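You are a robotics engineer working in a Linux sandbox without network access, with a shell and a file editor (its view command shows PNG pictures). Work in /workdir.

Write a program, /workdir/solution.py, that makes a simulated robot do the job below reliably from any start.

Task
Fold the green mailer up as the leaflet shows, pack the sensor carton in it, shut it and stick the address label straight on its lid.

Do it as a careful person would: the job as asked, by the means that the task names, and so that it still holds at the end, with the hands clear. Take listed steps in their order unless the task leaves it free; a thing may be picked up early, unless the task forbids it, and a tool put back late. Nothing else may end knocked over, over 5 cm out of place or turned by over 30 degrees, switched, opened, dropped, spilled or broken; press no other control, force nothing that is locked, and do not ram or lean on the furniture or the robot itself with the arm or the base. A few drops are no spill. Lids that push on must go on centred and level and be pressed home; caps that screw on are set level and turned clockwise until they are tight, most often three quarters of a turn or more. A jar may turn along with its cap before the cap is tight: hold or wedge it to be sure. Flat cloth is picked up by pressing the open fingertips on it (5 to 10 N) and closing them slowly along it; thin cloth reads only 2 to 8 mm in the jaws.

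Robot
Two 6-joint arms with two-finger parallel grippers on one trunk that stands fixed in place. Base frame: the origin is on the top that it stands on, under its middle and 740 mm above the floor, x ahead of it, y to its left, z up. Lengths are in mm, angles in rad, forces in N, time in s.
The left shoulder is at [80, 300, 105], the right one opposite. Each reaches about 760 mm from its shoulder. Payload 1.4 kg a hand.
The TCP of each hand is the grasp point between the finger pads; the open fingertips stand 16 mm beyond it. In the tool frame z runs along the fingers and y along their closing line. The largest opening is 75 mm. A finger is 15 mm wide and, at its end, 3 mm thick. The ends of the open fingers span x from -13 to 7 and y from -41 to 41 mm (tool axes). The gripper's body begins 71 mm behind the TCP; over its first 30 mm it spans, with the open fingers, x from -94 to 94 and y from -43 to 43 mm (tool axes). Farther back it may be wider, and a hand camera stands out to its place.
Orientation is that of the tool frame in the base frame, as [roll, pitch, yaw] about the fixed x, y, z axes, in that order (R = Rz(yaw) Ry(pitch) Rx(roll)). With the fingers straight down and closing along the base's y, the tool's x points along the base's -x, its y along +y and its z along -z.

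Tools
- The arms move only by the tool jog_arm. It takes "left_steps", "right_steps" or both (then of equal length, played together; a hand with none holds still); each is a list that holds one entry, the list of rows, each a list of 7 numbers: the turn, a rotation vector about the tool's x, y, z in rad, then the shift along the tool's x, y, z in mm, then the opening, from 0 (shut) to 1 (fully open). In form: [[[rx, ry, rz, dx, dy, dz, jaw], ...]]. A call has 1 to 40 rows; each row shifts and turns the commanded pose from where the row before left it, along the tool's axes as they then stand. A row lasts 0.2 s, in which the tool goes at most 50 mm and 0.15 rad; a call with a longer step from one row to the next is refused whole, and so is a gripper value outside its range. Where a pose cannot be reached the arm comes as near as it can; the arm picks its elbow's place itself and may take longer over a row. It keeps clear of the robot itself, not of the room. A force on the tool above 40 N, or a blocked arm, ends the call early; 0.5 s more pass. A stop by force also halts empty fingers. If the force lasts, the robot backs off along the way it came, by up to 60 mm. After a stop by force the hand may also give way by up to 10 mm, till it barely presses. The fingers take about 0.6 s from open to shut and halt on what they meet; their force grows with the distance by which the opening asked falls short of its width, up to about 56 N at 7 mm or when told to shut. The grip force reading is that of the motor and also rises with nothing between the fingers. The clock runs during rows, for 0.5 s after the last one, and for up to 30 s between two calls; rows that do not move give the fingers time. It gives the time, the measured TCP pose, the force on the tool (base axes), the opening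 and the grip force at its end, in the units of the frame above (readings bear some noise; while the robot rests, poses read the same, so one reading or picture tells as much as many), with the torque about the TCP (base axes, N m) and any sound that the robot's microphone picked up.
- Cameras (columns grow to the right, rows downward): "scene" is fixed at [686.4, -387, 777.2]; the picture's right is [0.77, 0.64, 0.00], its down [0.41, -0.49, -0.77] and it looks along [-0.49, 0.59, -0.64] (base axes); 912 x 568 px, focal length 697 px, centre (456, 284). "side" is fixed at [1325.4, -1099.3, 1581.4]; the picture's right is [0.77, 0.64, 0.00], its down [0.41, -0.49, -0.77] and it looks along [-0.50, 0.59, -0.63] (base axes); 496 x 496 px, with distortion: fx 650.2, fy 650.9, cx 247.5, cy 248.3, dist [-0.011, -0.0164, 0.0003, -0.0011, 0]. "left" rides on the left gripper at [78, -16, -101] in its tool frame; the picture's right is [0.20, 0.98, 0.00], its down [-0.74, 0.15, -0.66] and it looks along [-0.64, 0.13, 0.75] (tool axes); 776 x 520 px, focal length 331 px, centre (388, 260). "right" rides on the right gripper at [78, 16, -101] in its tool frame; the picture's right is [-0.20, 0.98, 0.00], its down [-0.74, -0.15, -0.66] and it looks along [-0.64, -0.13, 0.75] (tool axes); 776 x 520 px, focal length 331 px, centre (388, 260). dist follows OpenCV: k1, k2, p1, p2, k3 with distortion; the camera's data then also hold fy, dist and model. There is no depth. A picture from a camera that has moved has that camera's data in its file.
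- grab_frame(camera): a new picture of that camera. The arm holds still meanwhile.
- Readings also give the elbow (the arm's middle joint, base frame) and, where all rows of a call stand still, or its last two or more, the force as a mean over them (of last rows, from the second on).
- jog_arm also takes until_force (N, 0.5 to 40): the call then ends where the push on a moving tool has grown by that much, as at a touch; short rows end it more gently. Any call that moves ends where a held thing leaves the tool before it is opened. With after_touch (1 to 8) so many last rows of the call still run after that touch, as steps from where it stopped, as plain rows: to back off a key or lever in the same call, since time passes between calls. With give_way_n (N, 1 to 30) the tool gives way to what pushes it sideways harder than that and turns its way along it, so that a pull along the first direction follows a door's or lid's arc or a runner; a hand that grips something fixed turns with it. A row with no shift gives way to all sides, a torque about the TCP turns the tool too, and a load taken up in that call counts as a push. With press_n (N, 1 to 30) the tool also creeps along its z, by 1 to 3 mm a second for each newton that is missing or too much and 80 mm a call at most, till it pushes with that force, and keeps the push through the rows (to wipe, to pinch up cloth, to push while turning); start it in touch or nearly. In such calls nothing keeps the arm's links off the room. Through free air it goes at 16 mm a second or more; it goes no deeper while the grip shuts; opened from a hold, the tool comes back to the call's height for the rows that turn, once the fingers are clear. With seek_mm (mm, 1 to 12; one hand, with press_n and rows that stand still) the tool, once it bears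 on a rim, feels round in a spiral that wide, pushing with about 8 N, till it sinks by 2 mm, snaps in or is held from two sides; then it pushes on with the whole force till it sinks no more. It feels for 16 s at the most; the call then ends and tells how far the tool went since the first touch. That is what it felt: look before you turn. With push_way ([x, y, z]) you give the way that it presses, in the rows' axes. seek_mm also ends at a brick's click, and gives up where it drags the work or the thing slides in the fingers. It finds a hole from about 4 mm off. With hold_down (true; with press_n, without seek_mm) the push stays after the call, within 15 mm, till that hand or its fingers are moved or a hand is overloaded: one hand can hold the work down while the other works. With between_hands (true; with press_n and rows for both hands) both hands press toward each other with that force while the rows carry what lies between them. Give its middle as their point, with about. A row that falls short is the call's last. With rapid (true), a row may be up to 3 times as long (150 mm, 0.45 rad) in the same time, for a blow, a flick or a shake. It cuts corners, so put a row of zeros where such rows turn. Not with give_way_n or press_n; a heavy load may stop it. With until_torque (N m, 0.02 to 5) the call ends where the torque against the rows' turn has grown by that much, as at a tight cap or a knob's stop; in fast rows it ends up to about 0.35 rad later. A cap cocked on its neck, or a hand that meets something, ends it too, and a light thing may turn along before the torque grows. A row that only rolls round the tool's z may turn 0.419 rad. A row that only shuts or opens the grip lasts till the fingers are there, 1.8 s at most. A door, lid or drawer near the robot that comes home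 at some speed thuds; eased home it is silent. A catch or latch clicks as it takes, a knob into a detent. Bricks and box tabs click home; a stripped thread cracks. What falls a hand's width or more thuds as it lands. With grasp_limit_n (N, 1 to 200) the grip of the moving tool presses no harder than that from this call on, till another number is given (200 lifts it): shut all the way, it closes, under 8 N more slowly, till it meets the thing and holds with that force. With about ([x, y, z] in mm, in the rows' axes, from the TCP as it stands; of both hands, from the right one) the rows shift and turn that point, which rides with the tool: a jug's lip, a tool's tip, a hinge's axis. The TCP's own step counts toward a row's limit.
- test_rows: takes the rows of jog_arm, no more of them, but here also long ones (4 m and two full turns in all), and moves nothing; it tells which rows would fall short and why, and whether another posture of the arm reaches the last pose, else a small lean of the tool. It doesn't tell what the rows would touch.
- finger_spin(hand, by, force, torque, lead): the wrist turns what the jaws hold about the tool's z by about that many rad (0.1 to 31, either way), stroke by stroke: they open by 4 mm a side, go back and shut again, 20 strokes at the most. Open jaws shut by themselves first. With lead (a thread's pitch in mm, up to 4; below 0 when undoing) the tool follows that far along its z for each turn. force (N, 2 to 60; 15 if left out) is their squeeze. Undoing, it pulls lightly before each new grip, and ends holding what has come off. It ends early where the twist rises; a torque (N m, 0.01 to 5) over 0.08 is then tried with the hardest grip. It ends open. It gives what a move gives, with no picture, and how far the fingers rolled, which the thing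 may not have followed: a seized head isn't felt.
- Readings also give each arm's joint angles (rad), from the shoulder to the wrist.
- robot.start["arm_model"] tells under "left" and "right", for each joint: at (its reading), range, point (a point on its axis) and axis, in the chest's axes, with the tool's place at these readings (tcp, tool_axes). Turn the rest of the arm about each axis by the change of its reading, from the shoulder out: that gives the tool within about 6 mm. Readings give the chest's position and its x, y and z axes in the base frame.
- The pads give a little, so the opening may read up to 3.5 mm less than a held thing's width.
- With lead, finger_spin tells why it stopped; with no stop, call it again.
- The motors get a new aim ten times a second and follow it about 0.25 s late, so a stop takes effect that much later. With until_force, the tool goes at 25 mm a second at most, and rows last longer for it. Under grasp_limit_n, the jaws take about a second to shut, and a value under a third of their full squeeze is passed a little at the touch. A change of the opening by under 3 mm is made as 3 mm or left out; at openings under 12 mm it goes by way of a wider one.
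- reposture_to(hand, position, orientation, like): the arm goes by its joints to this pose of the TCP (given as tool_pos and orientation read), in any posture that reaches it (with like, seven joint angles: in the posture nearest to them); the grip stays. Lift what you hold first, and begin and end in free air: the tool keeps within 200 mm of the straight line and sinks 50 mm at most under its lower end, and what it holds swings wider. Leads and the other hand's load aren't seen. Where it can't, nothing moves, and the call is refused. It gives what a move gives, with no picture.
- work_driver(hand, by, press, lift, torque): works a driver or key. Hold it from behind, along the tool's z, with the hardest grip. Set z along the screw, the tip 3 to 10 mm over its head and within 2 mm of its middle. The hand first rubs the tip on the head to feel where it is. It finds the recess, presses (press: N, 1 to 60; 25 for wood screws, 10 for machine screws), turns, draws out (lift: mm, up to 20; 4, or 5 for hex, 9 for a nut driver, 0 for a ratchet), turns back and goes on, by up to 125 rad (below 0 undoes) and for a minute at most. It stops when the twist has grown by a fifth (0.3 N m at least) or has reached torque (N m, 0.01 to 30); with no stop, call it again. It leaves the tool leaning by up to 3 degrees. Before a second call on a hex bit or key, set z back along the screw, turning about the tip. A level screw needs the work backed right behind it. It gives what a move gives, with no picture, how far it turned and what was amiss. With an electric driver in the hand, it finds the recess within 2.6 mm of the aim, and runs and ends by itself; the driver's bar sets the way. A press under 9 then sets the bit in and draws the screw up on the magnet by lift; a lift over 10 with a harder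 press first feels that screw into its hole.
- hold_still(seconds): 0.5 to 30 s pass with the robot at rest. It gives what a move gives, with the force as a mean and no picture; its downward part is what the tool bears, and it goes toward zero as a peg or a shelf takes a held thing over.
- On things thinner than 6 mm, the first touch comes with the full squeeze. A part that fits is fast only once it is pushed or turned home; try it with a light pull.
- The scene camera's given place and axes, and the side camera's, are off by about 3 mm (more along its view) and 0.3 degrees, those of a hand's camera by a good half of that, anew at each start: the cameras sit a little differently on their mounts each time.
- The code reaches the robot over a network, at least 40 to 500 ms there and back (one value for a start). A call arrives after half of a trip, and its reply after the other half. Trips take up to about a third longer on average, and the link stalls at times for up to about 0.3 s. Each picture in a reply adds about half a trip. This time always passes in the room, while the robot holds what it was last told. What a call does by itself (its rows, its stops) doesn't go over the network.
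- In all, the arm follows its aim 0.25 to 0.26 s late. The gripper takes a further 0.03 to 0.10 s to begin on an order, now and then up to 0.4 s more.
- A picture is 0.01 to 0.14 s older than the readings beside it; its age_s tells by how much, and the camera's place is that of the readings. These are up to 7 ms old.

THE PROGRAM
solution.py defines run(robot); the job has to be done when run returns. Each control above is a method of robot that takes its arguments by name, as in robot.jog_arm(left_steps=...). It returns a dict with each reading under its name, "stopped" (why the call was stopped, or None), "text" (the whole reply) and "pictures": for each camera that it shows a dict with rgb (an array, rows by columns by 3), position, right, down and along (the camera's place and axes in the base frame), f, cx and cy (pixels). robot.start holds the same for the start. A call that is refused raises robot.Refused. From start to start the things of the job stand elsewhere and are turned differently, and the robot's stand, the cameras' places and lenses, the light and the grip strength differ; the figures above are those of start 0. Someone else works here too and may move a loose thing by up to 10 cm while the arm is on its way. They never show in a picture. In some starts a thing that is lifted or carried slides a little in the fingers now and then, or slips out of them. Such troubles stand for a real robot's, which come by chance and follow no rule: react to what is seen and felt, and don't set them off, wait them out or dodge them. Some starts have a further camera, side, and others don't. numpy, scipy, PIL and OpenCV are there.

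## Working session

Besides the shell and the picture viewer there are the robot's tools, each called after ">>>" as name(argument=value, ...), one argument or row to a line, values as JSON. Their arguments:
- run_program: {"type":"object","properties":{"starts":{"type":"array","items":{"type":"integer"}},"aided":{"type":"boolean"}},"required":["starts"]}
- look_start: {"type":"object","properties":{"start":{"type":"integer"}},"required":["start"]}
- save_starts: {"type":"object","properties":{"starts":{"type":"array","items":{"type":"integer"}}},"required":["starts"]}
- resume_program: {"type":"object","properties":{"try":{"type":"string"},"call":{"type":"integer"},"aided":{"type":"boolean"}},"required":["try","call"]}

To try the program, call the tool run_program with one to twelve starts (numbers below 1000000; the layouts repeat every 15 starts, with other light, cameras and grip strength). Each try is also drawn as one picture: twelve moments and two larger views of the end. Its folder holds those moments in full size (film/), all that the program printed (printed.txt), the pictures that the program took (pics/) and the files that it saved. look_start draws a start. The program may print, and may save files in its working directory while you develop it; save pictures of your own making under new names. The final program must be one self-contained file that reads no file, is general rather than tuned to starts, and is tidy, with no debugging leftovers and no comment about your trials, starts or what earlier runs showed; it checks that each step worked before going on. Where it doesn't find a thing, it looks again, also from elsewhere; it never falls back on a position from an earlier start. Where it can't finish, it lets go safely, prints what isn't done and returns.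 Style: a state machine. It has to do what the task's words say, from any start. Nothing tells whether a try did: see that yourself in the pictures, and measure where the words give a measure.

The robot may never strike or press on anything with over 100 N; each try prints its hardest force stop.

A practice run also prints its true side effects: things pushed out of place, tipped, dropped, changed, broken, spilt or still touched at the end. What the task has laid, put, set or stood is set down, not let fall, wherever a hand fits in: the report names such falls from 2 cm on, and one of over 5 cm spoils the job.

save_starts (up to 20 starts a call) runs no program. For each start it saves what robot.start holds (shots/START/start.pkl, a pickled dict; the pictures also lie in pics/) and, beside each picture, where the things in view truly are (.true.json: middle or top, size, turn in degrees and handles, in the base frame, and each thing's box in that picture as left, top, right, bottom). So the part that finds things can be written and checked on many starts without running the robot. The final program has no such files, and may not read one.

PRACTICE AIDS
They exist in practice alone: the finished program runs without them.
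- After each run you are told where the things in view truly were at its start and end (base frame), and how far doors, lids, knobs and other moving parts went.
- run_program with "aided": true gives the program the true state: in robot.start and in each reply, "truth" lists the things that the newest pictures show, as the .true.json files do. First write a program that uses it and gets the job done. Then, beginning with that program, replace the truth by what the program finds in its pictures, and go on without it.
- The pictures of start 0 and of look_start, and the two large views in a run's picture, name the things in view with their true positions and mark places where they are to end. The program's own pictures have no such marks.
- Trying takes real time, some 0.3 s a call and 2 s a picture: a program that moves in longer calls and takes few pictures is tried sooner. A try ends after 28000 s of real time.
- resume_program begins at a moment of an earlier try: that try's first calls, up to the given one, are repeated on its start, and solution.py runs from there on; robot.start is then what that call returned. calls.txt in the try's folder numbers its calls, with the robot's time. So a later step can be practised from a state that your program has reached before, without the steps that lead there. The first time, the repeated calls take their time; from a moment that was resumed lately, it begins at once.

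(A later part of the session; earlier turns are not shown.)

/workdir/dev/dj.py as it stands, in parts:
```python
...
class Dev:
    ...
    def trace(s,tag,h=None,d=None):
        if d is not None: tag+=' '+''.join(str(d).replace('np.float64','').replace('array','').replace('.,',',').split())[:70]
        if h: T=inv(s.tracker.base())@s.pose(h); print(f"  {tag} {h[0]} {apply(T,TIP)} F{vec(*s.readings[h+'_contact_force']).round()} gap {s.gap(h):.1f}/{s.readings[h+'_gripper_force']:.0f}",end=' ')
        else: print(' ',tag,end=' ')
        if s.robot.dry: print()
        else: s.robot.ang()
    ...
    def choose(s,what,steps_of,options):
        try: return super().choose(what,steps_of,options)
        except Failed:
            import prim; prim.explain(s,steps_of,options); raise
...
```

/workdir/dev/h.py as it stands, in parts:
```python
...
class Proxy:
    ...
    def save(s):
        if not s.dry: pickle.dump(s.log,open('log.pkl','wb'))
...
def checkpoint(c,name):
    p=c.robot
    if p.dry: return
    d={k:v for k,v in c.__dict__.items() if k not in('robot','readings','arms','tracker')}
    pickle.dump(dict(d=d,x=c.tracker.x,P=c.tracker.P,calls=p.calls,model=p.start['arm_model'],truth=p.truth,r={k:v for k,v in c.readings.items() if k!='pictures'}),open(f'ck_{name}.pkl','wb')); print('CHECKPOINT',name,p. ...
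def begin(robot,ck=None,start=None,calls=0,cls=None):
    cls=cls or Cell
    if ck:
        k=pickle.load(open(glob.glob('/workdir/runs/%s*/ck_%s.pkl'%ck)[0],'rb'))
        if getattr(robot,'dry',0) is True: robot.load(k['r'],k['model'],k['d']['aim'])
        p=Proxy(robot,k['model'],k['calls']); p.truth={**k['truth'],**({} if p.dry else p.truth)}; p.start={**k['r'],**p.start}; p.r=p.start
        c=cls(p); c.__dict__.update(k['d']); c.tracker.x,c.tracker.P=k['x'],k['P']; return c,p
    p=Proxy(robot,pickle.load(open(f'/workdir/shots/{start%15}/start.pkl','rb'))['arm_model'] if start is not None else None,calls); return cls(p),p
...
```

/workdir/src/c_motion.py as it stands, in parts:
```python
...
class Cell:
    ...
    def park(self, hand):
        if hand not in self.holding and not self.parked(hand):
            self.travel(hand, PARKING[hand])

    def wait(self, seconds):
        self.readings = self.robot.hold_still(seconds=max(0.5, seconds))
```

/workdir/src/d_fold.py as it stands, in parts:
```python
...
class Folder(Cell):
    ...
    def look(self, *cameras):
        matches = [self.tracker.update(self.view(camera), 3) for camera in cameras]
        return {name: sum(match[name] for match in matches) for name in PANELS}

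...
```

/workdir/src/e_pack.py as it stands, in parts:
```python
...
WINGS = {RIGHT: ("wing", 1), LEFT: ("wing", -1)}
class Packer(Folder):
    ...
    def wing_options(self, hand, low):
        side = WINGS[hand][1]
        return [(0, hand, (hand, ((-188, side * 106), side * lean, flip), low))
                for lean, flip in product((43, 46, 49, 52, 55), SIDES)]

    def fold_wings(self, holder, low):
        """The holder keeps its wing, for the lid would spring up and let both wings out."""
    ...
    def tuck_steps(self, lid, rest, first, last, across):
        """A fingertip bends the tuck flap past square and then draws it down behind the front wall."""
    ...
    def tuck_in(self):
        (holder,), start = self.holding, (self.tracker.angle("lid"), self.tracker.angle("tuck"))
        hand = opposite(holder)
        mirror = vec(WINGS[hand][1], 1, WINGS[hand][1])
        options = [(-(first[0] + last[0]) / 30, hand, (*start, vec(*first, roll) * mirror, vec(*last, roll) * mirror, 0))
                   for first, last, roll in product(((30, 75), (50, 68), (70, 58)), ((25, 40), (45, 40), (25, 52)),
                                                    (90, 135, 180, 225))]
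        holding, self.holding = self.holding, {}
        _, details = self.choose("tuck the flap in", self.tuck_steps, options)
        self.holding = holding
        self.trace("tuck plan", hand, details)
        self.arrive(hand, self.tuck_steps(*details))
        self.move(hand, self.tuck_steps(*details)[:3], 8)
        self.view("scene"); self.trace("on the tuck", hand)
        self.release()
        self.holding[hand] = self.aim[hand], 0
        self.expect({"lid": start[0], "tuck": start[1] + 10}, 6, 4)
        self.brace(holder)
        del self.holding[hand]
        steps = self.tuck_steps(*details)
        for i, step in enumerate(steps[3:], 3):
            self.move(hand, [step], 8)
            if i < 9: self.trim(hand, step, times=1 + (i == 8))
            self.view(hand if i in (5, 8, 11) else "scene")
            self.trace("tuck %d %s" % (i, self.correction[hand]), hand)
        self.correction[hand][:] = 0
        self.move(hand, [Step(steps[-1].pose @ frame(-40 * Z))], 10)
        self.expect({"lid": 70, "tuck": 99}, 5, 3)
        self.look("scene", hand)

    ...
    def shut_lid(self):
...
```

```bash
cd /workdir; cat src/b_vision.py; for f in exp h dj prim t20 t21 dry; do echo "#### $f"; cat dev/$f.py; done
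```

```text
from a_geom import *


# ---------------------------------------------------------------- pictures

MAST = [(vec(0, 0, 0), 900 * Z, 24), (vec(0, 0, 0), 60 * Z, 52)]


class View:
    """A picture with the readings that belong to it."""

    def __init__(self, camera, picture, readings):
        self.camera, self.readings, self.rgb = camera, readings, picture["rgb"]
        self.f, self.centre = picture["f"], vec(picture["cx"], picture["cy"]) - 0.5
        self.given = frame(picture["position"],
                           orthonormal(np.column_stack([picture[k] for k in ("right", "down", "along")])))
        self.pose = self.given
        self.smooth = cv2.GaussianBlur(self.rgb.astype(np.float32), (0, 0), 0.8)
        r, g, b = np.moveaxis(self.smooth, 2, 0)
        self.excess = np.minimum(g - r, 4 * (g - b) + 0.4 * g)
        self.green = self.excess / (g + r + 20)
        self.hidden = np.zeros(self.green.shape, np.uint8)

    def project(self, points):
        local = apply(inv(self.pose), points)
        return self.centre + self.f * local[..., :2] / np.maximum(local[..., 2:], 1e-3)

    def rays(self, pixels):
        flat = (np.asarray(pixels, float) - self.centre) / self.f
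        return np.concatenate([flat, np.ones(flat.shape[:-1] + (1,))], -1) @ self.pose[:3, :3].T

    def on_level(self, pixels, height):
        rays = self.rays(pixels)
        return self.pose[:3, 3] + rays * ((height - self.pose[2, 3]) / rays[..., 2:])

    def inside(self, pixels, border=3):
        size = vec(*self.green.shape[::-1])
        return ((pixels > border) & (pixels < size - 1 - border)).all(-1)

    def sample(self, image, pixels):
        return map_coordinates(image, [pixels[..., 1], pixels[..., 0]], order=1, mode="nearest")

    def free(self, pixels):
        return self.inside(pixels) & (self.sample(self.hidden, pixels) == 0)

    def hide(self, hulls):
        """Mark what the given convex bodies cover."""
        self.hidden[:] = 0
        for hull in hulls:
            depth = apply(inv(self.pose), hull)[:, 2] - 12
            near, far = hull[depth <= 0], hull[depth > 0]
            if not len(far):
                continue
            share = (depth[depth > 0][:, None] / (depth[depth > 0][:, None] - depth[depth <= 0]))[..., None]
            cuts = (far[:, None] * (1 - share) + near * share).reshape(-1, 3)
            pixels = np.clip(self.project(np.vstack([far, cuts])), -2e4, 2e4).astype(np.int32)
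            cv2.fillConvexPoly(self.hidden, cv2.convexHull(pixels), 255)
        self.hidden = cv2.dilate(self.hidden, np.ones((7, 7), np.uint8))

    def from_above(self, xs, ys, height, image):
        """`image` laid out on a level plane (rows by x, columns by y), and where that is really seen."""
        grid = np.stack([*np.meshgrid(xs, ys, indexing="ij"), np.full((len(xs), len(ys)), height)], -1)
        pixels = self.project(grid).astype(np.float32)
        return cv2.remap(image, pixels[..., 0], pixels[..., 1], cv2.INTER_LINEAR), self.free(pixels)

    def green_ends(self, pixels, normals, reach):
        """How far along each normal the green ends, nearest first; nan where it doesn't within reach."""
        steps = np.arange(-np.ceil(reach.max()) - 4, np.ceil(reach.max()) + 4.1, 1.0)
        line = pixels[:, None] + normals[:, None] * steps[:, None]
        excess, green, free = self.sample(self.excess, line), self.sample(self.green, line), self.free(line)
        fall = excess[:, 1:-3] - excess[:, 3:-1]
        before, peak, after = fall[:, :-2], fall[:, 1:-1], fall[:, 2:]
        within = green[:, :-6]
        beyond = np.minimum(np.minimum(green[:, 4:-2], green[:, 5:-1]), green[:, 6:])
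        good = ((peak >= before) & (peak > after) & (peak > 0.2 * excess[:, :-6]) & (within > 0.05)
                & (beyond < 0.5 * within) & free[:, :-6] & free[:, 6:])
        where = steps[3:-3] + 0.5 * (before - after) / np.minimum(before - 2 * peak + after, -1e-6)
        distance = np.where(good & (np.abs(where) < reach[:, None]), np.abs(where), np.inf)
        nearest = distance.argmin(1)[:, None]
        return np.where(np.isfinite(distance.min(1)), np.take_along_axis(where, nearest, 1)[:, 0], np.nan)


def find_table_edge(view):
    """How far ahead the table ends: the strongest change of colour along a line across the robot's front."""
    xs, ys = np.arange(250, 600, 2.0), np.arange(-450, 650, 5.0)
    colours, seen = view.from_above(xs, ys, 0, np.log(view.smooth + 15))
    seen &= view.from_above(xs, ys, 0, view.green)[0] < 0.04
    scores = np.zeros(len(xs))
    for i in range(10, len(xs) - 10):
        usable = seen[i - 10:i + 11].all(0)
        if usable.sum() > 25:
            scores[i] = min(np.linalg.norm(np.median(colours[i - k, usable] - colours[i + k, usable], 0))
                            for k in (2, 5, 10))
    return xs[np.flatnonzero(scores > 0.6 * scores.max())[0]] + 2, scores.max()


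def read_pose(readings, hand):
    return frame(readings[hand + "_tool_pos"],
                 Rotation.from_euler("xyz", readings[hand + "_orientation"]).as_matrix())


def read_joints(readings, hand):
    return np.array(readings[hand + "_joint angles"])[JOINTS]


class Tracker:
    """One Gaussian estimate of the arms' and cameras' errors and of the mailer's place and folds.

    Each picture updates it by fitting the cut edges of the mailer's panels to where the green ends.
    """

    def __init__(self, arms):
        self.arms, self.slots, mean, spread = arms, {}, [], []

        def add(name, sigmas, values=0.0):
            self.slots[name] = slice(len(mean), len(mean) + len(sigmas))
            mean.extend(np.broadcast_to(values, len(sigmas)))
            spread.extend(sigmas)

        for hand in HANDS:
            add((hand, "zero"), [0.012, 0.012, 0.012, 0.04, 0.04, 0.04])
            add((hand, "flex"), [1e-6, 0.002, 0.002, 0.006, 0.006, 1e-6], [0, 0.001, 0.001, 0.012, 0.012, 0])
            add((hand, "stand"), [5, 5, 2.5])
            add((hand, "mount"), [1.0, 1.0, 1.3, 0.003, 0.003, 0.003])
        add(("scene", "mount"), [4, 4, 7, 0.007, 0.007, 0.007])
        add("jitter", [1e-3] * 6)
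        add("base", [30, 30, 10])
        for name in CREASES:
            add(name, [0.2])
        self.x, self.P = np.array(mean, float), np.diag(np.square(spread))

    def __getitem__(self, name):
        return self.x[self.slots[name]]

    def reset(self, name, value, sigma):
        slot = self.slots[name]
        self.x[slot] = value
        self.P[slot, :] = self.P[:, slot] = 0
        self.P[slot, slot] = np.diag(np.broadcast_to(np.square(sigma), len(self[name])))

    def loosen(self, name, sigma):
        slot = self.slots[name]
        self.P[slot, slot] += np.diag(np.broadcast_to(np.square(sigma), len(self[name])))

    def sigma(self, name):
        return np.sqrt(np.diag(self.P)[self.slots[name]])

    def angle(self, name):
        return self[name][0]

    def base(self):
        x, y, yaw = self["base"]
        return frame((x, y, 0), rot(Z, yaw))

    def frames(self):
        return panel_frames(self.base(), {name: self.angle(name) for name in CREASES})

    def joint_errors(self, hand, q):
        return self[hand, "zero"] + self[hand, "flex"] * self.arms[hand].weight_torques(q)

    def true_joints(self, readings, hand):
        q = self.arms[hand].solve(read_pose(readings, hand))
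        q = read_joints(readings, hand) if q is None else q
        return q + self.joint_errors(hand, q)

    def true_pose(self, readings, hand):
        return frame(self[hand, "stand"]) @ self.arms[hand].pose(self.true_joints(readings, hand))

    def true_chain(self, hand, q):
        """Like Arm.chain, but where the arm truly is at joint readings q."""
        tool, points, axes = self.arms[hand].chain(q + self.joint_errors(hand, q))
        return frame(self[hand, "stand"]) @ tool, points + self[hand, "stand"], axes

    def joints_for(self, hand, T):
        """The joint readings at which the tool truly has pose T; None if there are none."""
        q = self.arms[hand].solve(frame(-self[hand, "stand"]) @ T)
        q = None if q is None else q - self.joint_errors(hand, q)
        return q if self.arms[hand].margin(q) > 0 else None

    def locate(self, view):
        """Set the view's camera pose; give how it moves (shift, turn about the origin) with the state."""
        twists = np.zeros((6, len(self.x)))
        camera, pose = view.camera, view.given
        if camera in HANDS:
            q = self.true_joints(view.readings, camera)
            tool, points, axes = self.arms[camera].chain(q)
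            pose = frame(self[camera, "stand"]) @ tool @ inv(read_pose(view.readings, camera)) @ pose
            joints = np.vstack([np.cross(points, axes).T, axes.T])
            twists[:, self.slots[camera, "zero"]] = joints
            twists[:, self.slots[camera, "flex"]] = joints * self.arms[camera].weight_torques(q)
            twists[:3, self.slots[camera, "stand"]] = np.eye(3)
        for name in ((camera, "mount"), "jitter"):
            pose = pose @ frame(self[name][:3], rotv(self[name][3:]))
            R = pose[:3, :3]
            twists[:, self.slots[name]] = np.block([[R, np.cross(pose[:3, 3], R.T).T], [np.zeros((3, 3)), R]])
        view.pose = pose
        return twists

    def hide_robot(self, view):
        hulls = []
        capsules = list(MAST)
        for hand, arm in self.arms.items():
            tool, points, _ = arm.chain(self.true_joints(view.readings, hand))
            stand = self[hand, "stand"]
            parts, links = arm.hand_parts(view.readings[hand + "_finger_gap"]), arm.links(points + stand)
            if hand == view.camera:
                parts, links = parts[:5], links[:2]
            hulls += [apply(tool, part.corners) + stand for part in parts]
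            capsules += links
        view.hide(hulls + [np.vstack([a + BALL * r, b + BALL * r]) for a, b, r in capsules])

    def edges(self, view, twists):
        """The cut edges that should show: pixels, outward normals, slopes by the state, panel names."""
        frames, eye = self.frames(), view.pose[:3, 3]
        spots, alongs, outs, beyonds, owners = [], [], [], [], []
        for i, (name, panel) in enumerate(PANELS.items()):
            T = frames[name]
            face = CARD if apply(inv(T), eye)[2] > CARD / 2 else 0.0
            spots.append(apply(T, panel.spots + face * Z))
            beyonds.append(apply(T, panel.spots + (CARD - face) * Z))
            outs.append(panel.normals @ T[:3, :3].T)
            alongs.append(np.cross(panel.normals, Z) @ T[:3, :3].T)
            owners.append(np.full(len(panel.spots), i))
        spots, alongs, outs, beyonds, owners = map(np.concatenate, (spots, alongs, outs, beyonds, owners))
        pixels = view.project(spots)
        tangents = view.project(spots + alongs * 0.1) - pixels
        normals = tangents[:, ::-1] * (1, -1) / (np.linalg.norm(tangents, axis=1)[:, None] + 1e-9)
        spread = ((view.project(spots + outs * 0.1) - pixels) * normals).sum(1) * 10
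        normals *= np.where(spread < 0, -1, 1)[:, None]
        cut_width = ((view.project(beyonds) - pixels) * normals).sum(1)
        local = apply(inv(view.pose), spots)
        keep = view.free(pixels) & (local[:, 2] > 25) & (np.abs(spread) > 0.15 * view.f / local[:, 2])
        for offset in (-3, 0, 5, 2):
            hits = panels_hit(frames, eye, eye + view.rays(pixels + offset * normals) * local[:, 2:])
            others = np.array([np.where(owners == i, np.inf, t) for i, t in enumerate(hits.values())]).min(0)
            keep &= others > 1 + (4 if offset > 0 else -1) / local[:, 2].clip(1)
        keep &= np.isinf(others) | (cut_width > 1.5)
        spots, pixels, normals, local, owners = (a[keep] for a in (spots, pixels, normals, local, owners))
        pull = np.c_[normals, -(normals * local[:, :2]).sum(1) / local[:, 2]] * view.f / local[:, 2:]
        pull = pull @ view.pose[:3, :3].T
        wrench = np.c_[pull, np.cross(spots, pull)]
        slopes = -wrench @ twists

        def turning(point, axis):
            return np.radians(wrench @ np.r_[np.cross(point, axis), axis])

        slopes[:, self.slots["base"]] = np.c_[pull[:, :2], turning(frames["base"][:3, 3], Z)]
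        names = list(PANELS)
        for i, name in enumerate(names):
            while name != "base":
                T, panel = frames[name], PANELS[name]
                slopes[owners == i, self.slots[name].start] = turning(
                    apply(T, panel.crease), T[:3, :3] @ panel.axis)[owners == i]
                name = panel.parent
        return pixels, normals, slopes, owners

    def fit(self, view, prior):
        """Pull the state onto the edges in the view; give the information gained and the edges' misses."""
        stiffness = np.linalg.inv(self.P)
        for share in (1, 1, 0.7, 0.5, 0.35, 0.25, 0.15, 0.1, 0.05, 0, 0, 0):
            pixels, normals, slopes, owners = self.edges(view, self.locate(view))
            if not len(pixels):
                return stiffness, np.zeros(0), owners
            reach = np.clip(share * 2.5 * np.sqrt(((slopes @ self.P) * slopes).sum(1)), 0, 70) + 3.5
            misses = view.green_ends(pixels, normals, reach)
            found = np.isfinite(misses)
            miss = np.nan_to_num(misses)
            weights = found / (1 + (miss / (reach / 3.5)) ** 2) / (1.5 ** 2 + (reach / 6) ** 2)
            information = stiffness + slopes.T @ (slopes * weights[:, None])
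            self.x += np.linalg.solve(information, slopes.T @ (weights * miss) - stiffness @ (self.x - prior))
        return information, misses, owners

    def update(self, view, tries=1):
        """Take a view in. Gives, for each panel, how many edge spots matched and how many should have."""
        self.reset("jitter", 0, [0.5, 0.5, 0.5, 0.002, 0.002, 0.002] if view.camera in HANDS
                   else [0.3, 0.3, 0.3, 0.0003, 0.0003, 0.0003])
        prior, random, results = self.x.copy(), np.random.default_rng(0), []
        self.locate(view)
        self.hide_robot(view)
        for attempt in range(tries):
            self.x = prior + (attempt > 0) * np.linalg.cholesky(self.P) @ random.standard_normal(len(prior))
            information, misses, owners = self.fit(view, prior)
            matched = np.abs(np.nan_to_num(misses, nan=9)) < 1.8
            score = matched.sum() - 0.5 * (~matched).sum() - (self.x - prior) @ np.linalg.solve(self.P, self.x - prior)
            results.append((score, self.x, information, matched, owners))
            if matched.size and matched.mean() > 0.9:
                break
        _, self.x, information, matched, owners = max(results, key=lambda result: result[0])
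        if matched.sum() >= 20 and matched.mean() > 0.6:
            P = np.linalg.inv(information)
            self.P = (P + P.T) / 2
        else:
            self.x, matched = prior, matched & False
        self.locate(view)
        return {name: vec(matched[owners == i].sum(), (owners == i).sum()) for i, name in enumerate(PANELS)}
< truncated lines 296-306 >
...0, 360, 3):
            shape = np.zeros((2 * half + 1, 2 * half + 1), np.float32)
            for panel in PANELS.values():
                corners = (panel.corners @ rot(Z, yaw)[:2, :2].T / cell + half)[:, ::-1]
                cv2.fillConvexPoly(shape, np.round(corners * 16).astype(np.int32), 1, shift=4)
            scores = cv2.matchTemplate(evidence, shape, cv2.TM_CCORR) / shape.sum()
            i, j = np.unravel_index(scores.argmax(), scores.shape)
            best = max(best, (scores[i, j], xs[i + half], ys[j + half], (yaw + 180) % 360 - 180))
        self.reset("base", best[1:], [8, 8, 3])
        return best[0]
#### exp
from dj import *
from d_fold import *
CK=('037_start1','wings')
def run(robot):
    c,p=begin(robot,ck=CK,cls=J)
    import prim
    start=(c.tracker.angle('lid'),0); out=[]
    for first,last,roll,ac in product(((30, 75), (50, 68), (70, 58),(70,45),(85,45)), ((25, 40), (45, 40), (45, 30),(65,30)),(90, 135, 180, 225),(0,25)):
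        st=c.tuck_steps(*start,vec(*first,roll),vec(*last,roll),ac)
        a=c.rate(RIGHT,st[:3],-30); h=c.holding; c.holding={}; b=c.rate(RIGHT,st,-30); c.holding=h
        out.append((min(a,b),a,b,first,last,roll,ac))
    for o in sorted(out)[::-1][:14]: print(np.round(o[1:3]),o[3:])
    print([np.round(o[1:3]) for o in out if o[3:]==((50,68),(25,40),90,0)])
#### h
"""development harness: logging proxy, checkpoints, truth"""
import sys,os,pickle,glob,json,time
sys.path.insert(0,'/workdir/src')
from c_motion import *
np.set_printoptions(precision=1,suppress=True,linewidth=200)
TN={'front wall':'front','back wall':'back','lid':'lid','tuck flap':'tuck'}
for s_,w in ((1,'right'),(-1,'left')):
    TN.update({w+' front ear':('front ear',s_),w+' back ear':('back ear',s_),w+' outer wall':('outer',s_),w+' wall top':('top',s_),w+' inner wall':('inner',s_),w+' lid wing':('wing',s_)})
def ab(n): return n[:2].upper() if isinstance(n,str) else ''.join(w[0] for w in n[0].split())+'+-'[n[1]<0]
class Proxy:
    def __init__(s,robot,model=None,calls=0):
        s.robot=robot; s.start=dict(robot.start); s.calls=calls; s.log=[]; s.truth={}; s.Refused=getattr(robot,'Refused',Exception); s.r=s.start; s.dry=getattr(robot,'dry',False) is True; s.tag=''
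        if model: s.start['arm_model']=model
        s.note(s.start)
    def note(s,r):
        for t in r.get('truth') or []: s.truth[t['name'].replace('green mailer','').strip()]=t
    def __getattr__(s,n):
        def f(**a):
            r=getattr(s.robot,n)(**a); s.calls+=1; s.note(r)
            if n=='grab_frame': s.log.append(dict(tag=s.tag,cam=a['camera'],pic=r['pictures'][a['camera']],r={k:v for k,v in s.r.items() if k not in('pictures','text')},truth=list(s.truth.values()),call=s.calls))
            elif n!='test_rows':
                s.r=r; x=[l for l in r['text'].split('\n') if l and not l.startswith(('t:','left_','right_','chest','left joints','right joints'))]
                if x or r['stopped']: print('  TEXT',s.calls,r['stopped'],[l[:160] for l in x if l!=r['stopped']])
            return r
        return f
    def save(s):
        if not s.dry: pickle.dump(s.log,open('log.pkl','wb'))
    def angles(s): return {TN[n]:t['now'] for n,t in s.truth.items() if n in TN}
    def base(s): t=s.truth['']; return vec(t['centre'][0],t['centre'][1],(t['yaw']-90+180)%360-180)
    def done(s,n):
        A=s.angles(); ok=lambda k:A.get(('outer',k),0)>88 and A.get(('top',k),0)+A.get(('inner',k),0)>176
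        return (ok(1) and ok(-1)) if n in('front','back') else not isinstance(n,str) and n[0]!='wing' and ok(n[1])
    def ang(s,*tag):
        print(*tag,' '.join(f"{ab(n)}={a:.0f}" for n,a in s.angles().items() if abs(a)>1.5 and not s.done(n)),'|',s.base(),s.truth['']['tilt'],'c%d'%s.calls,flush=True)
def adopt(c):
    """put the truth into the tracker"""
    p=c.robot; t=c.tracker
    if p.dry and getattr(c,'adopted',0): return
    c.adopted=1; b=p.base(); d=b-t['base']; d[2]=(d[2]+180)%360-180
    if abs(d[2])>90: b[2]+=180; d[2]=(d[2]+360)%360-180
    if np.abs(d).max()>1.5: t.reset('base',b,[1,1,.6])
    for n,a in p.angles().items(): t.reset(n,a,1 if abs(a)>1 else .2)
def see(c,*cams,tag=''):
    c.robot.tag=tag
    for cam in cams:
        v=c.view(cam)
        if not c.robot.dry: m=sum(c.tracker.update(v,3).values()); c.robot.log[-1]['tracker']=(c.tracker.x.copy(),c.tracker.P.copy()); print('  see',cam[0],m,end='')
    print()
def checkpoint(c,name):
    p=c.robot
    if p.dry: return
    d={k:v for k,v in c.__dict__.items() if k not in('robot','readings','arms','tracker')}
    pickle.dump(dict(d=d,x=c.tracker.x,P=c.tracker.P,calls=p.calls,model=p.start['arm_model'],truth=p.truth,r={k:v for k,v in c.readings.items() if k!='pictures'}),open(f'ck_{name}.pkl','wb')); print('CHECKPOINT',name,p.calls)
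def begin(robot,ck=None,start=None,calls=0,cls=None):
    cls=cls or Cell
    if ck:
        k=pickle.load(open(glob.glob('/workdir/runs/%s*/ck_%s.pkl'%ck)[0],'rb'))
        if getattr(robot,'dry',0) is True: robot.load(k['r'],k['model'],k['d']['aim'])
        p=Proxy(robot,k['model'],k['calls']); p.truth={**k['truth'],**({} if p.dry else p.truth)}; p.start={**k['r'],**p.start}; p.r=p.start
        c=cls(p); c.__dict__.update(k['d']); c.tracker.x,c.tracker.P=k['x'],k['P']; return c,p
    p=Proxy(robot,pickle.load(open(f'/workdir/shots/{start%15}/start.pkl','rb'))['arm_model'] if start is not None else None,calls); return cls(p),p
def show(c,h,tag='',pt=TIP):
    T=inv(c.tracker.base())@c.pose(h); print(' ',tag,h[0],apply(T,pt),'z',T[:3,2].round(2).tolist(),'F',vec(*c.readings[h+'_contact_force']),'gap',c.gap(h),'grip',c.readings[h+'_gripper_force'])
#### dj
from h import *
import d_fold,e_pack
def block(lo,hi,step=12):
    g=cuboid(*[np.linspace(a,b,int((b-a)/step)+2) for a,b in zip(lo,hi)])
    return g[(np.isclose(g,lo)|np.isclose(g,hi))[:,:2].any(1)|np.isclose(g[:,2],hi[2])]
class Dev:
    verbose=True; cheat=True
    def trace(s,tag,h=None,d=None):
        if d is not None: tag+=' '+''.join(str(d).replace('np.float64','').replace('array','').replace('.,',',').split())[:70]
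        if h: T=inv(s.tracker.base())@s.pose(h); print(f"  {tag} {h[0]} {apply(T,TIP)} F{vec(*s.readings[h+'_contact_force']).round()} gap {s.gap(h):.1f}/{s.readings[h+'_gripper_force']:.0f}",end=' ')
        else: print(' ',tag,end=' ')
        if s.robot.dry: print()
        else: s.robot.ang()
    def look(s,*cams):
        p=s.robot
        if p.dry: return {n:vec(30,30) for n in PANELS}
        k=len(p.log); before=(s.tracker.x.copy(),s.tracker.P.copy()); m=super().look(*cams); p.log[k]['before']=before
        if s.verbose:
            e={n:s.tracker.angle(n)-a for n,a in p.angles().items()}; d=s.tracker['base']-p.base(); d[2]=(d[2]+180)%360-180
            print('   look',k,''.join(c[0] for c in cams),sum(m.values()).astype(int),'err',d,*[f'{ab(n)}{x:+.0f}' for n,x in e.items() if abs(x)>1.8],*[f'[{ab(n)}={s.tracker.angle(n):.0f}]' for n in CREASES if n not in e and abs(s.tracker.angle(n))>2])
            if s.cheat and (np.abs(d).max()>7 or max(map(abs,e.values()))>6): print('   ADOPT'); s.tracker.x,s.tracker.P=before; adopt(s); d_fold.Folder.look(s,*cams)
        return m
    def aims(s,hand,steps):
        if s.robot.dry: steps=[Step(t.pose,t.gap) for t in steps]
        return super().aims(hand,steps)
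    def choose(s,what,steps_of,options):
        try: return super().choose(what,steps_of,options)
        except Failed:
            import prim; prim.explain(s,steps_of,options); raise
    def truth_things(s):
        t=s.robot.truth; a,b=t['sensor carton'],t['address label']
        s.things['carton']=apply(frame(vec(*a['centre'])*(1,1,0),rot(Z,a['yaw'])),block((-58,-28,0),(58,28,32)))
        s.things['dispenser']=apply(frame(vec(*b['centre'])*(1,1,0),rot(Z,b['yaw']-90)),block((-98,-57,0),(20,57,75)))
class J(Dev,e_pack.Packer): pass
#### prim
"""offline feasibility: a cell with a made-up state"""
from dj import *
from d_fold import *
import dry,io,contextlib
def cell(edge,place,folds,start=8,cls=J):
    c,p=begin(dry.fake(f's{start}'),cls=cls); c.truth_things(); c.table_edge=edge; t=c.tracker
    for h in HANDS: t.reset((h,'flex'),0,1e-6)
    t.reset('base',place,1)
    for n,a in folds.items(): t.reset(n,a,1)
    for h in HANDS:
        c.aim[h]=PARKING[h]; r=p.robot.r; p.robot.T[h]=PARKING[h]; r[h+'_joint angles']=np.insert(c.parking[h],2,0); r[h+'_tool_pos']=PARKING[h][:3,3]; r[h+'_orientation']=Rotation.from_matrix(PARKING[h][:3,:3]).as_euler('xyz')
    c.readings=p.robot.r
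    return c
class Stop(Exception): pass
def fmt(d): return str(d).replace('np.float64','').replace(' ','')
def setq(c,h,step):
    r=c.robot.robot.r; c.aim[h]=step.pose; c.robot.robot.T[h]=step.pose; r[h+'_joint angles']=np.insert(c.planned_joints(h,step),2,0); r[h+'_tool_pos']=step.pose[:3,3]; r[h+'_orientation']=Rotation.from_matrix(step.pose[:3,:3]).as_euler('xyz'); r[h+'_finger_gap']=3; c.readings=r
class Probe(J):
    out=''; detail=False
    def approach(s,what,steps_of,options):
        r=s.ranked(steps_of,options,1)
        hold=what.startswith(('take','hold','brace'))
        if s.detail and not(hold and r): explain(s,steps_of,options)
        s.out+=' '.join(f'{s.rate(h,steps_of(*d),-99):.0f} {h[0]} {fmt(d)[:s.width]}' for _,h,d in r) or '--'
        if hold and r:
            _,h,d=r[0]; st=list(steps_of(*d))[-1]; setq(s,h,st); s.holding[h]=lambda:0; s.out+=' || '
            if what.startswith('take'): B=st.frames['base']; s.tracker['base'][:]=(*B[:2,3],np.degrees(np.arctan2(B[1,0],B[0,0]))); s.tracker.reset('front',89,1); raise Held()
            if what.startswith('brace'): raise Held()
            return h,d
        raise Stop()
    def move(s,*a,**k): pass
    def trace(s,*a): pass
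    def take(s,*a):
        try: J.take(s,*a)
        except Held: pass
    def brace(s,*a):
        try: super().brace(*a)
        except Held: pass
class Held(Exception): pass
def probe(edge,place,folds,f,start=8,detail=False,width=50):
    c=cell(edge,place,folds,start,Probe); t0=time.time(); c.detail=detail; c.width=width
    try: f(c)
    except Stop: pass
    except Failed as e: c.out+=str(e)
    return f'{c.out} [{time.time()-t0:.1f}s]'
PN=['tipA','tipB','rootA','rootB','rail','motor','stalk','cam']
def why(c,hand,step):
    q=c.planned_joints(hand,step)
    if q is None: return -99,'far'
    arm=c.arms[hand]; mm=np.minimum(q-arm.limits[:,0],arm.limits[:,1]-q); res=[(np.degrees(mm.min())-3,'j%d'%mm.argmin())]
    tool,pts,_=c.tracker.true_chain(hand,q); fr=step.frames or c.tracker.frames(); ob=Obstacles(c,hand,step.frames,skip=step.touch)
    for pn,part in list(zip(PN,arm.hand_parts(step.gap)))[2:]:
        res.append((ob.over_table(apply(tool,part.cloud))+2,pn+'/table'))
        for n,P in PANELS.items():
            if n not in step.touch: res.append((part.distance(apply(inv(tool)@fr[n],P.cloud))+.5,pn+'/'+ab(n)))
        for n,cl in c.things.items():
            if n not in step.touch: res.append((part.distance(apply(inv(tool),cl))+.5,pn+'/'+n))
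    for i,l in enumerate(arm.links(pts)[1:]): res.append((min(capsule_distance(ob.cloud,*l),ob.over_table(l[1])-l[2])+2,'link%d'%(i+1)))
    res.append((ob.clearances(q,step.gap)[2]+.1,'robot'))
    o=opposite(hand)
    if o in c.holding:
        To=c.tracker.true_chain(o,c.joints(o))[0]
        for pn,part in zip(PN,arm.hand_parts(step.gap)):
            for on,op in zip(PN,c.arms[o].hand_parts(c.gap(o))): res.append((part.distance(apply(inv(tool)@To,op.cloud))/2.5-2,pn+'/o.'+on))
    return min(res)
def explain(c,steps_of,options,n=4):
    out=[]
    for b,h,d in options:
        st=list(steps_of(*d)); out.append((min(c.rate(h,[s],-40) for s in st),h,d,st))
    for r,h,d,st in sorted(out,key=lambda o:-o[0])[:n]: print('    ',h[0],''.join(fmt(d).split())[:40],' '.join('%.0f:%s'%w if w[0]<12 else '.' for w in (why(c,h,s) for s in st)))
#### t20
from prim import *
import e_pack
TRAY={'front':89,'back':89,**{(n,s):a for n,a in LOCKED.items() for s in SIDES}}
def carton(c):
    a=c.robot.truth['sensor carton']; return frame(vec(*a['centre'])*(1,1,0),rot(Z,a['yaw']))
if __name__=='__main__':
  for edge,st in ((394,1),(345,2)):
    for y in (-50,0,50):
        print(edge,y,'pack',probe(edge,(edge-62,y,-180),TRAY,lambda c:c.pack(carton(c)),st))
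        for h in HANDS: print(edge,y,'tuck',probe(edge,(edge-62,y,-180),TRAY,lambda c:(c.take(h,vec(edge-62,y,-180)),c.fold_tuck(115)),st,width=40))
        for h in HANDS:
          for low in (35,45): print(edge,y,'wing',low,probe(edge,(edge-62,y,-180),{**TRAY,'tuck':64},lambda c:c.approach('w',c.wing_steps,c.wing_options(h,low)),st))
#### t21
from t20 import *
for edge,st in ((394,1),(345,2)):
  for low in (38,42): print(edge,'wing',low,probe(edge,(edge-62,0,-180),{**TRAY},lambda c:c.approach('w',c.wing_steps,c.wing_options(LEFT,low)),st,True))
#### dry
"""python3 dry.py [run prefix|sN] : runs exp.run on a kinematic stand-in"""
from h import *
import mont,io,contextlib
class Fake:
    dry=True
    def __init__(s,st,r={},truth=None):
        s.st=st; s.truth=truth; s.load({**st,**r},st['arm_model'])
    def load(s,r,model,aim=None):
        s.start={**r,'arm_model':model,'truth':s.truth}; s.r=dict(s.start); s.k={h:Arm(s.start,h) for h in HANDS}; s.T=dict(aim) if aim else {h:read_pose(s.r,h) for h in HANDS}; s.rows=0
    def test_rows(s,**a): return {'text':''}
    def reposture_to(s,hand,position,orientation,like): s.T[hand]=frame(position,Rotation.from_euler('xyz',orientation).as_matrix()); return dict(s.r,text='',stopped=None)
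    def hold_still(s,**a): return dict(s.r,text='',stopped=None)
    def jog_arm(s,**a):
        s.r=dict(s.r,text='',stopped=None,truth=None); s.rows+=3+max(len(v[0]) for k,v in a.items() if 'steps' in k)
        for h in HANDS:
            q=read_joints(s.r,h)
            for r in a.get(h+'_steps',[[]])[0]:
                assert np.linalg.norm(r[:3])<.15 and np.linalg.norm(r[3:6])<50
                s.T[h]=s.T[h]@frame(r[3:6],rotv(r[:3])); q1=s.k[h].solve(s.T[h]); m=s.k[h].margin(q1); q=q if q1 is None else q1; s.r[h+'_finger_gap']=max(2.4,75*r[6])
                if m<-.03: print('  DRY short',h,q.round(2).tolist())
            s.r[h+'_tool_pos']=s.T[h][:3,3]; s.r[h+'_orientation']=Rotation.from_matrix(s.T[h][:3,:3]).as_euler('xyz'); s.r[h+'_joint angles']=np.insert(q,2,0)
        return s.r
    def grab_frame(s,camera): return {'pictures':{camera:s.st['pictures'][camera]}}
def fake(a):
    if a.startswith('s'):
        n=int(a[1:]); r={}; truth=json.load(open(glob.glob(f'/workdir/shots/{n}/pics/*scene*.true.json')[0]))
    else: l=mont.load(a)[-1]; r,truth=l['r'],l['truth']; n=int(glob.glob(f'/workdir/runs/{a}*')[0].split('start')[1])%15
    return Fake(pickle.load(open(f'/workdir/shots/{n}/start.pkl','rb')),r,truth['things'] if isinstance(truth,dict) else truth)
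if __name__=='__main__':
    import exp
    f=fake(sys.argv[1] if len(sys.argv)>1 else 's8'); t0=time.time(); exp.run(f); print('dry ok, robot s',f.rows*.2,'cpu',round(time.time()-t0,1))
```

```bash
cd /workdir; python3 - <<'E'
s=open('src/e_pack.py').read()
old=s[s.index("        mirror = vec(WINGS"):s.index("        self.trace(\"tuck plan\"")]
new='''        side = WINGS[hand][1]
        options = [(0, hand, (*start, vec(side * first, 45, side * roll), vec(side * 25, 40, side * roll), side * 25))
                   for first, roll in product((85, 70), (135, 120, 150))]
        _, details = self.choose("tuck the flap in", lambda *details: self.tuck_steps(*details)[:3], options)
'''
s=s.replace(old,new)
open('src/e_pack.py','w').write(s)
E
cat > dev/exp.py <<'E'
from dj import *
from d_fold import *
CK=('037_start1','wings')
def go(c,p):
    c.tuck_in(); checkpoint(c,'tuck')
    c.shut_lid(); checkpoint(c,'shut')
    for h in HANDS: c.park(h)
    c.wait(10); c.trace('end'); c.look('scene')
def run(robot):
    c,p=begin(robot,ck=CK,cls=J)
    try: go(c,p)
    finally: p.save()
E
cd dev; python3 dry.py 037 2>&1 | tail -40
```

```text
  tuck plan ((41.81499223394574),(-0.5304119783073303),([85,45,135.]),([25,40,135. r [ 59.9  88.1 103.3] F[ 1.  0. -1.] gap 16.1/0 
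  on the tuck r [ 35.4  25.1 168.9] F[ 1.  0. -1.] gap 2.4/0 
  brace the mailer (0,25,225) l [  21.9 -101.1   91.5] F[1. 0. 1.] gap 2.4/60 
  braces l [  32.6 -115.1    0.2] F[1. 0. 1.] gap 2.4/60 
  tuck 3 [0. 0. 0.] r [ 42.4  25.1 162. ] F[ 1.  0. -1.] gap 2.4/0 
  tuck 4 [0. 0. 0.] r [ 50.3  25.1 150.4] F[ 1.  0. -1.] gap 2.4/0 
  tuck 5 [0. 0. 0.] r [ 54.5  25.1 136.1] F[ 1.  0. -1.] gap 2.4/0 
  tuck 6 [0. 0. 0.] r [ 53.5  25.1 120.7] F[ 1.  0. -1.] gap 2.4/0 
  tuck 7 [0. 0. 0.] r [ 48.4  25.1 108. ] F[ 1.  0. -1.] gap 2.4/0 
  tuck 8 [0. 0. 0.] r [39.3 25.1 98.6] F[ 1.  0. -1.] gap 2.4/0 
  tuck 9 [0. 0. 0.] r [43.5 25.1 86.5] F[ 1.  0. -1.] gap 2.4/0 
  tuck 10 [0. 0. 0.] r [47.1 25.1 74. ] F[ 1.  0. -1.] gap 2.4/0 
  tuck 11 [0. 0. 0.] r [50.  25.1 63.1] F[ 1.  0. -1.] gap 2.4/0 
  shut the lid (0,70,-180) l [ 10.5   0.1 119.1] F[1. 0. 1.] gap 2.4/60 
  down l [32.2  0.1 62.6] F[1. 0. 1.] gap 2.4/60 
  pressed l [ 45.9 -13.1  37.3] F[1. 0. 1.] gap 2.4/60 
  end 
dry ok, robot s 63.400000000000006 cpu 5.6
```

>>> resume_program(
  try="037_start1",
  call=307,
  aided=true,
)

```text
start 1: the program ran to its end; ended at 881 s after 62 calls; force stops 0; side effects: none; picture: runs/041_start1/film.png
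truly, at the start (base frame, mm): green mailer middle [199.0, 242.0, 2.0], turned 103.0 degrees; sensor carton middle [136.0, -116.0, 16.0], turned 91.0 degrees; green mailer inside top [195.0, 241.0, 3.0], turned 103.0 degrees; address label middle [124.0, 554.0, 75.0], turned 91.0 degrees; green mailer front wall middle [282.0, 262.0, 2.0], turned to 0.0 degrees (shut 90.0, open 0.0); green mailer right front ear middle [256.0, 368.0, 2.0], turned to -0.0 degrees (shut 90.0, open 0.0); green mailer left front ear middle [307.0, 154.0, 2.0], turned to -0.0 degrees (shut 90.0, open 0.0); green mailer right outer wall middle [172.0, 356.0, 2.0], turned to -0.0 degrees (shut 90.0, open 0.0); green mailer left outer wall middle [226.0, 127.0, 2.0], turned to -0.0 degrees (shut 90.0, open 0.0); green mailer right wall top middle [164.0, 388.0, 2.0], turned to 0.0 degrees (shut 90.0, open 0.0); green mailer left wall top middle [234.0, 96.0, 2.0], turned to 0.0 degrees (shut 90.0, open 0.0); green mailer right inner wall middle [157.0, 418.0, 2.0], turned to 0.0 degrees (shut 90.0, open 0.0); green mailer left inner wall middle [241.0, 65.0, 2.0], turned to 0.0 degrees (shut 90.0, open 0.0); green mailer back wall middle [116.0, 222.0, 2.0], turned to -0.0 degrees (shut 90.0, open 0.0); green mailer right back ear middle [92.0, 329.0, 2.0], turned to 0.0 degrees (shut 90.0, open 0.0); green mailer left back ear middle [143.0, 115.0, 2.0], turned to 0.0 degrees (shut 90.0, open 0.0)
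truly, at the end (base frame, mm): green mailer middle [327.0, 3.0, 2.0], turned -91.0 degrees; sensor carton middle [321.0, 7.0, 19.0], turned 89.0 degrees; green mailer inside top [331.0, 3.0, 3.0], turned -91.0 degrees; address label middle [124.0, 554.0, 75.0], turned 91.0 degrees; label feeder middle [88.0, 554.0, 38.0], turned 91.0 degrees; green mailer left wall top middle [328.0, 88.0, 60.0], turned to 78.2 degrees (shut 90.0, open 0.0); green mailer right wall top middle [325.0, -82.0, 60.0], turned to 80.4 degrees (shut 90.0, open 0.0); green mailer left outer wall middle [328.0, 91.0, 31.0], turned to 89.6 degrees (shut 90.0, open 0.0); green mailer right outer wall middle [325.0, -86.0, 31.0], turned to 89.6 degrees (shut 90.0, open 0.0); green mailer right front ear middle [293.0, -82.0, 29.0], turned to 89.5 degrees (shut 90.0, open 0.0); green mailer left inner wall middle [328.0, 84.0, 32.0], turned to 101.0 degrees (shut 90.0, open 0.0); green mailer left lid wing middle [327.0, 80.0, 39.0], turned to 88.8 degrees (shut 90.0, open 0.0); green mailer right inner wall middle [325.0, -78.0, 32.0], turned to 98.8 degrees (shut 90.0, open 0.0); green mailer right lid wing middle [324.0, -74.0, 39.0], turned to 88.8 degrees (shut 90.0, open 0.0); green mailer tuck flap middle [247.0, 4.0, 63.0], turned to -0.8 degrees (shut 90.0, open 0.0); green mailer lid middle [327.0, 3.0, 61.0], turned to 87.5 degrees (shut 90.0, open 0.0)
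truly, parts that move: green mailer front wall turns from 90 (shut) to 0 (open) degrees: 0 at the start, 0 to 89.6 on the way, 89.6 at the end; green mailer right front ear turns from 90 (shut) to 0 (open) degrees: -0 at the start, -0 to 89.5 on the way, 89.5 at the end; green mailer left front ear turns from 90 (shut) to 0 (open) degrees: -0 at the start, -0 to -0 on the way, -0 at the end; green mailer right outer wall turns from 90 (shut) to 0 (open) degrees: -0 at the start, -0 to 89.6 on the way, 89.6 at the end; green mailer left outer wall turns from 90 (shut) to 0 (open) degrees: -0 at the start, -0 to 90.4 on the way, 89.6 at the end; green mailer right wall top turns from 90 (shut) to 0 (open) degrees: 0 at the start, 0 to 80.4 on the way, 80.4 at the end; green mailer left wall top turns from 90 (shut) to 0 (open) degrees: 0 at the start, 0 to 78.5 on the way, 78.2 at the end; green mailer right inner wall turns from 90 (shut) to 0 (open) degrees: 0 at the start, 0 to 99.3 on the way, 98.8 at the end
  tuck plan ((41.81499223394574),(-0.5304119783073303),([85,45,135.]),([25,40,135. r [ 59.8  88.1 103.1] F[ 0.  0. -0.] gap 16.1/0 LI=40 w-=87 w+=87 | [ 329.    5. -180.] 0 c307
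   look 0 r [ 0 41] err [-2.1 -1.7 -1.1] BA-3 LI+2
  on the tuck r [ 33.6  28.7 168.6] F[2. 0. 3.] gap 0.0/0 LI=40 w-=87 w+=87 TU=3 | [ 329.    5. -180.] 0 c312
   look 2 l [ 97 122] err [-0.1  0.4 -0.3] BA-2 LI+4
  brace the mailer (0,25,225) l [ 22.4 -99.9  90.8] F[-1. -1.  0.] gap 0.0/19 LI=40 w-=87 w+=87 TU=3 | [ 328.    5. -180.] 0 c318
  braces l [ 20.2 -84.3  62.1] F[-0.  2. 21.] gap 0.0/18 LI=40 w-=87 w+=87 TU=3 | [327.   4. 179.] 0 c322
  tuck 3 [1.4 4.7 2.1] r [ 43.3  27.9 158. ] F[ 0. -0. -1.] gap 0.0/0 LI=44 w-=88 w+=88 TU=3 | [327.   4. 179.] 0 c325
  tuck 4 [1.1 5.9 7.7] r [ 51.   26.5 145.2] F[ 2. -0. -0.] gap 0.0/0 LI=51 w-=88 w+=88 TU=3 | [327.   4. 179.] 0 c328
  tuck 5 [-1.5  8.5  7.1] r [ 53.6  27.5 134.9] F[ 2. -0.  2.] gap 0.0/0 LI=56 w-=88 w+=88 TU=3 | [327.   4. 179.] 0 c331
  tuck 6 [-5.5 11.8  3.3] r [ 51.7  27.5 120.2] F[ 1. -0.  3.] gap 0.0/0 LI=62 w-=88 w+=88 TU=2 | [327.   3. 179.] 0 c334
  tuck 7 [-12.5  13.1  -2.2] r [ 43.1  25.9 113.3] F[ 2. -0.  2.] gap 0.0/0 LI=64 w-=88 w+=88 TU=2 | [327.   3. 179.] 0 c337
  tuck 8 [-23.8   9.2 -22.5] r [ 37.6  21.5 101. ] F[1. 1. 1.] gap 0.0/0 LI=69 w-=89 w+=88 | [327.   3. 179.] 0 c341
  tuck 9 [-23.8   9.2 -22.5] r [49.8 25.6 75. ] F[-0.  1.  2.] gap 0.0/0 LI=85 w-=89 w+=89 | [327.   3. 179.] 0 c343
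  tuck 10 [-23.8   9.2 -22.5] r [50.9 25.2 68.5] F[-0.  1.  4.] gap 0.0/0 LI=88 w-=89 w+=89 | [327.   3. 179.] 0 c345
  tuck 11 [-23.8   9.2 -22.5] r [50.6 24.6 67.8] F[-1. -2.  6.] gap 0.0/0 LI=88 w-=89 w+=89 | [327.   3. 179.] 0 c347
   look 12 sr [ 0 75] err [0.9 2.4 0.7] BA-2 LI-10 w--2 w+-2 TU+98
   ADOPT
CHECKPOINT tuck 352
   look 16 l [23 29] err [ 0.5  0.4 -0.4]
  shut the lid (0,70,-180) l [ 26.3  -1.6 101.3] F[ 0.  1. -0.] gap 0.0/19 LI=80 w-=89 w+=89 | [327.   3. 179.] 0 c358
  down l [37.2 -5.8 66.3] F[-0.  1. 11.] gap 0.0/18 LI=88 w-=89 w+=89 | [327.   3. 179.] 0 c359
  pressed l [37.3 -6.4 65. ] F[-1.  2. 21.] gap 0.0/18 LI=88 w-=89 w+=89 | [327.   3. 179.] 0 c360
   look 17 sl [24 86] err [-1.   0.6 -0.4] TU+91
   ADOPT
CHECKPOINT shut 366
  end LI=88 w-=89 w+=89 | [327.   3. 179.] 0 c368
   look 21 s [ 0 20] err [-0.6  0.4 -0.2]
```

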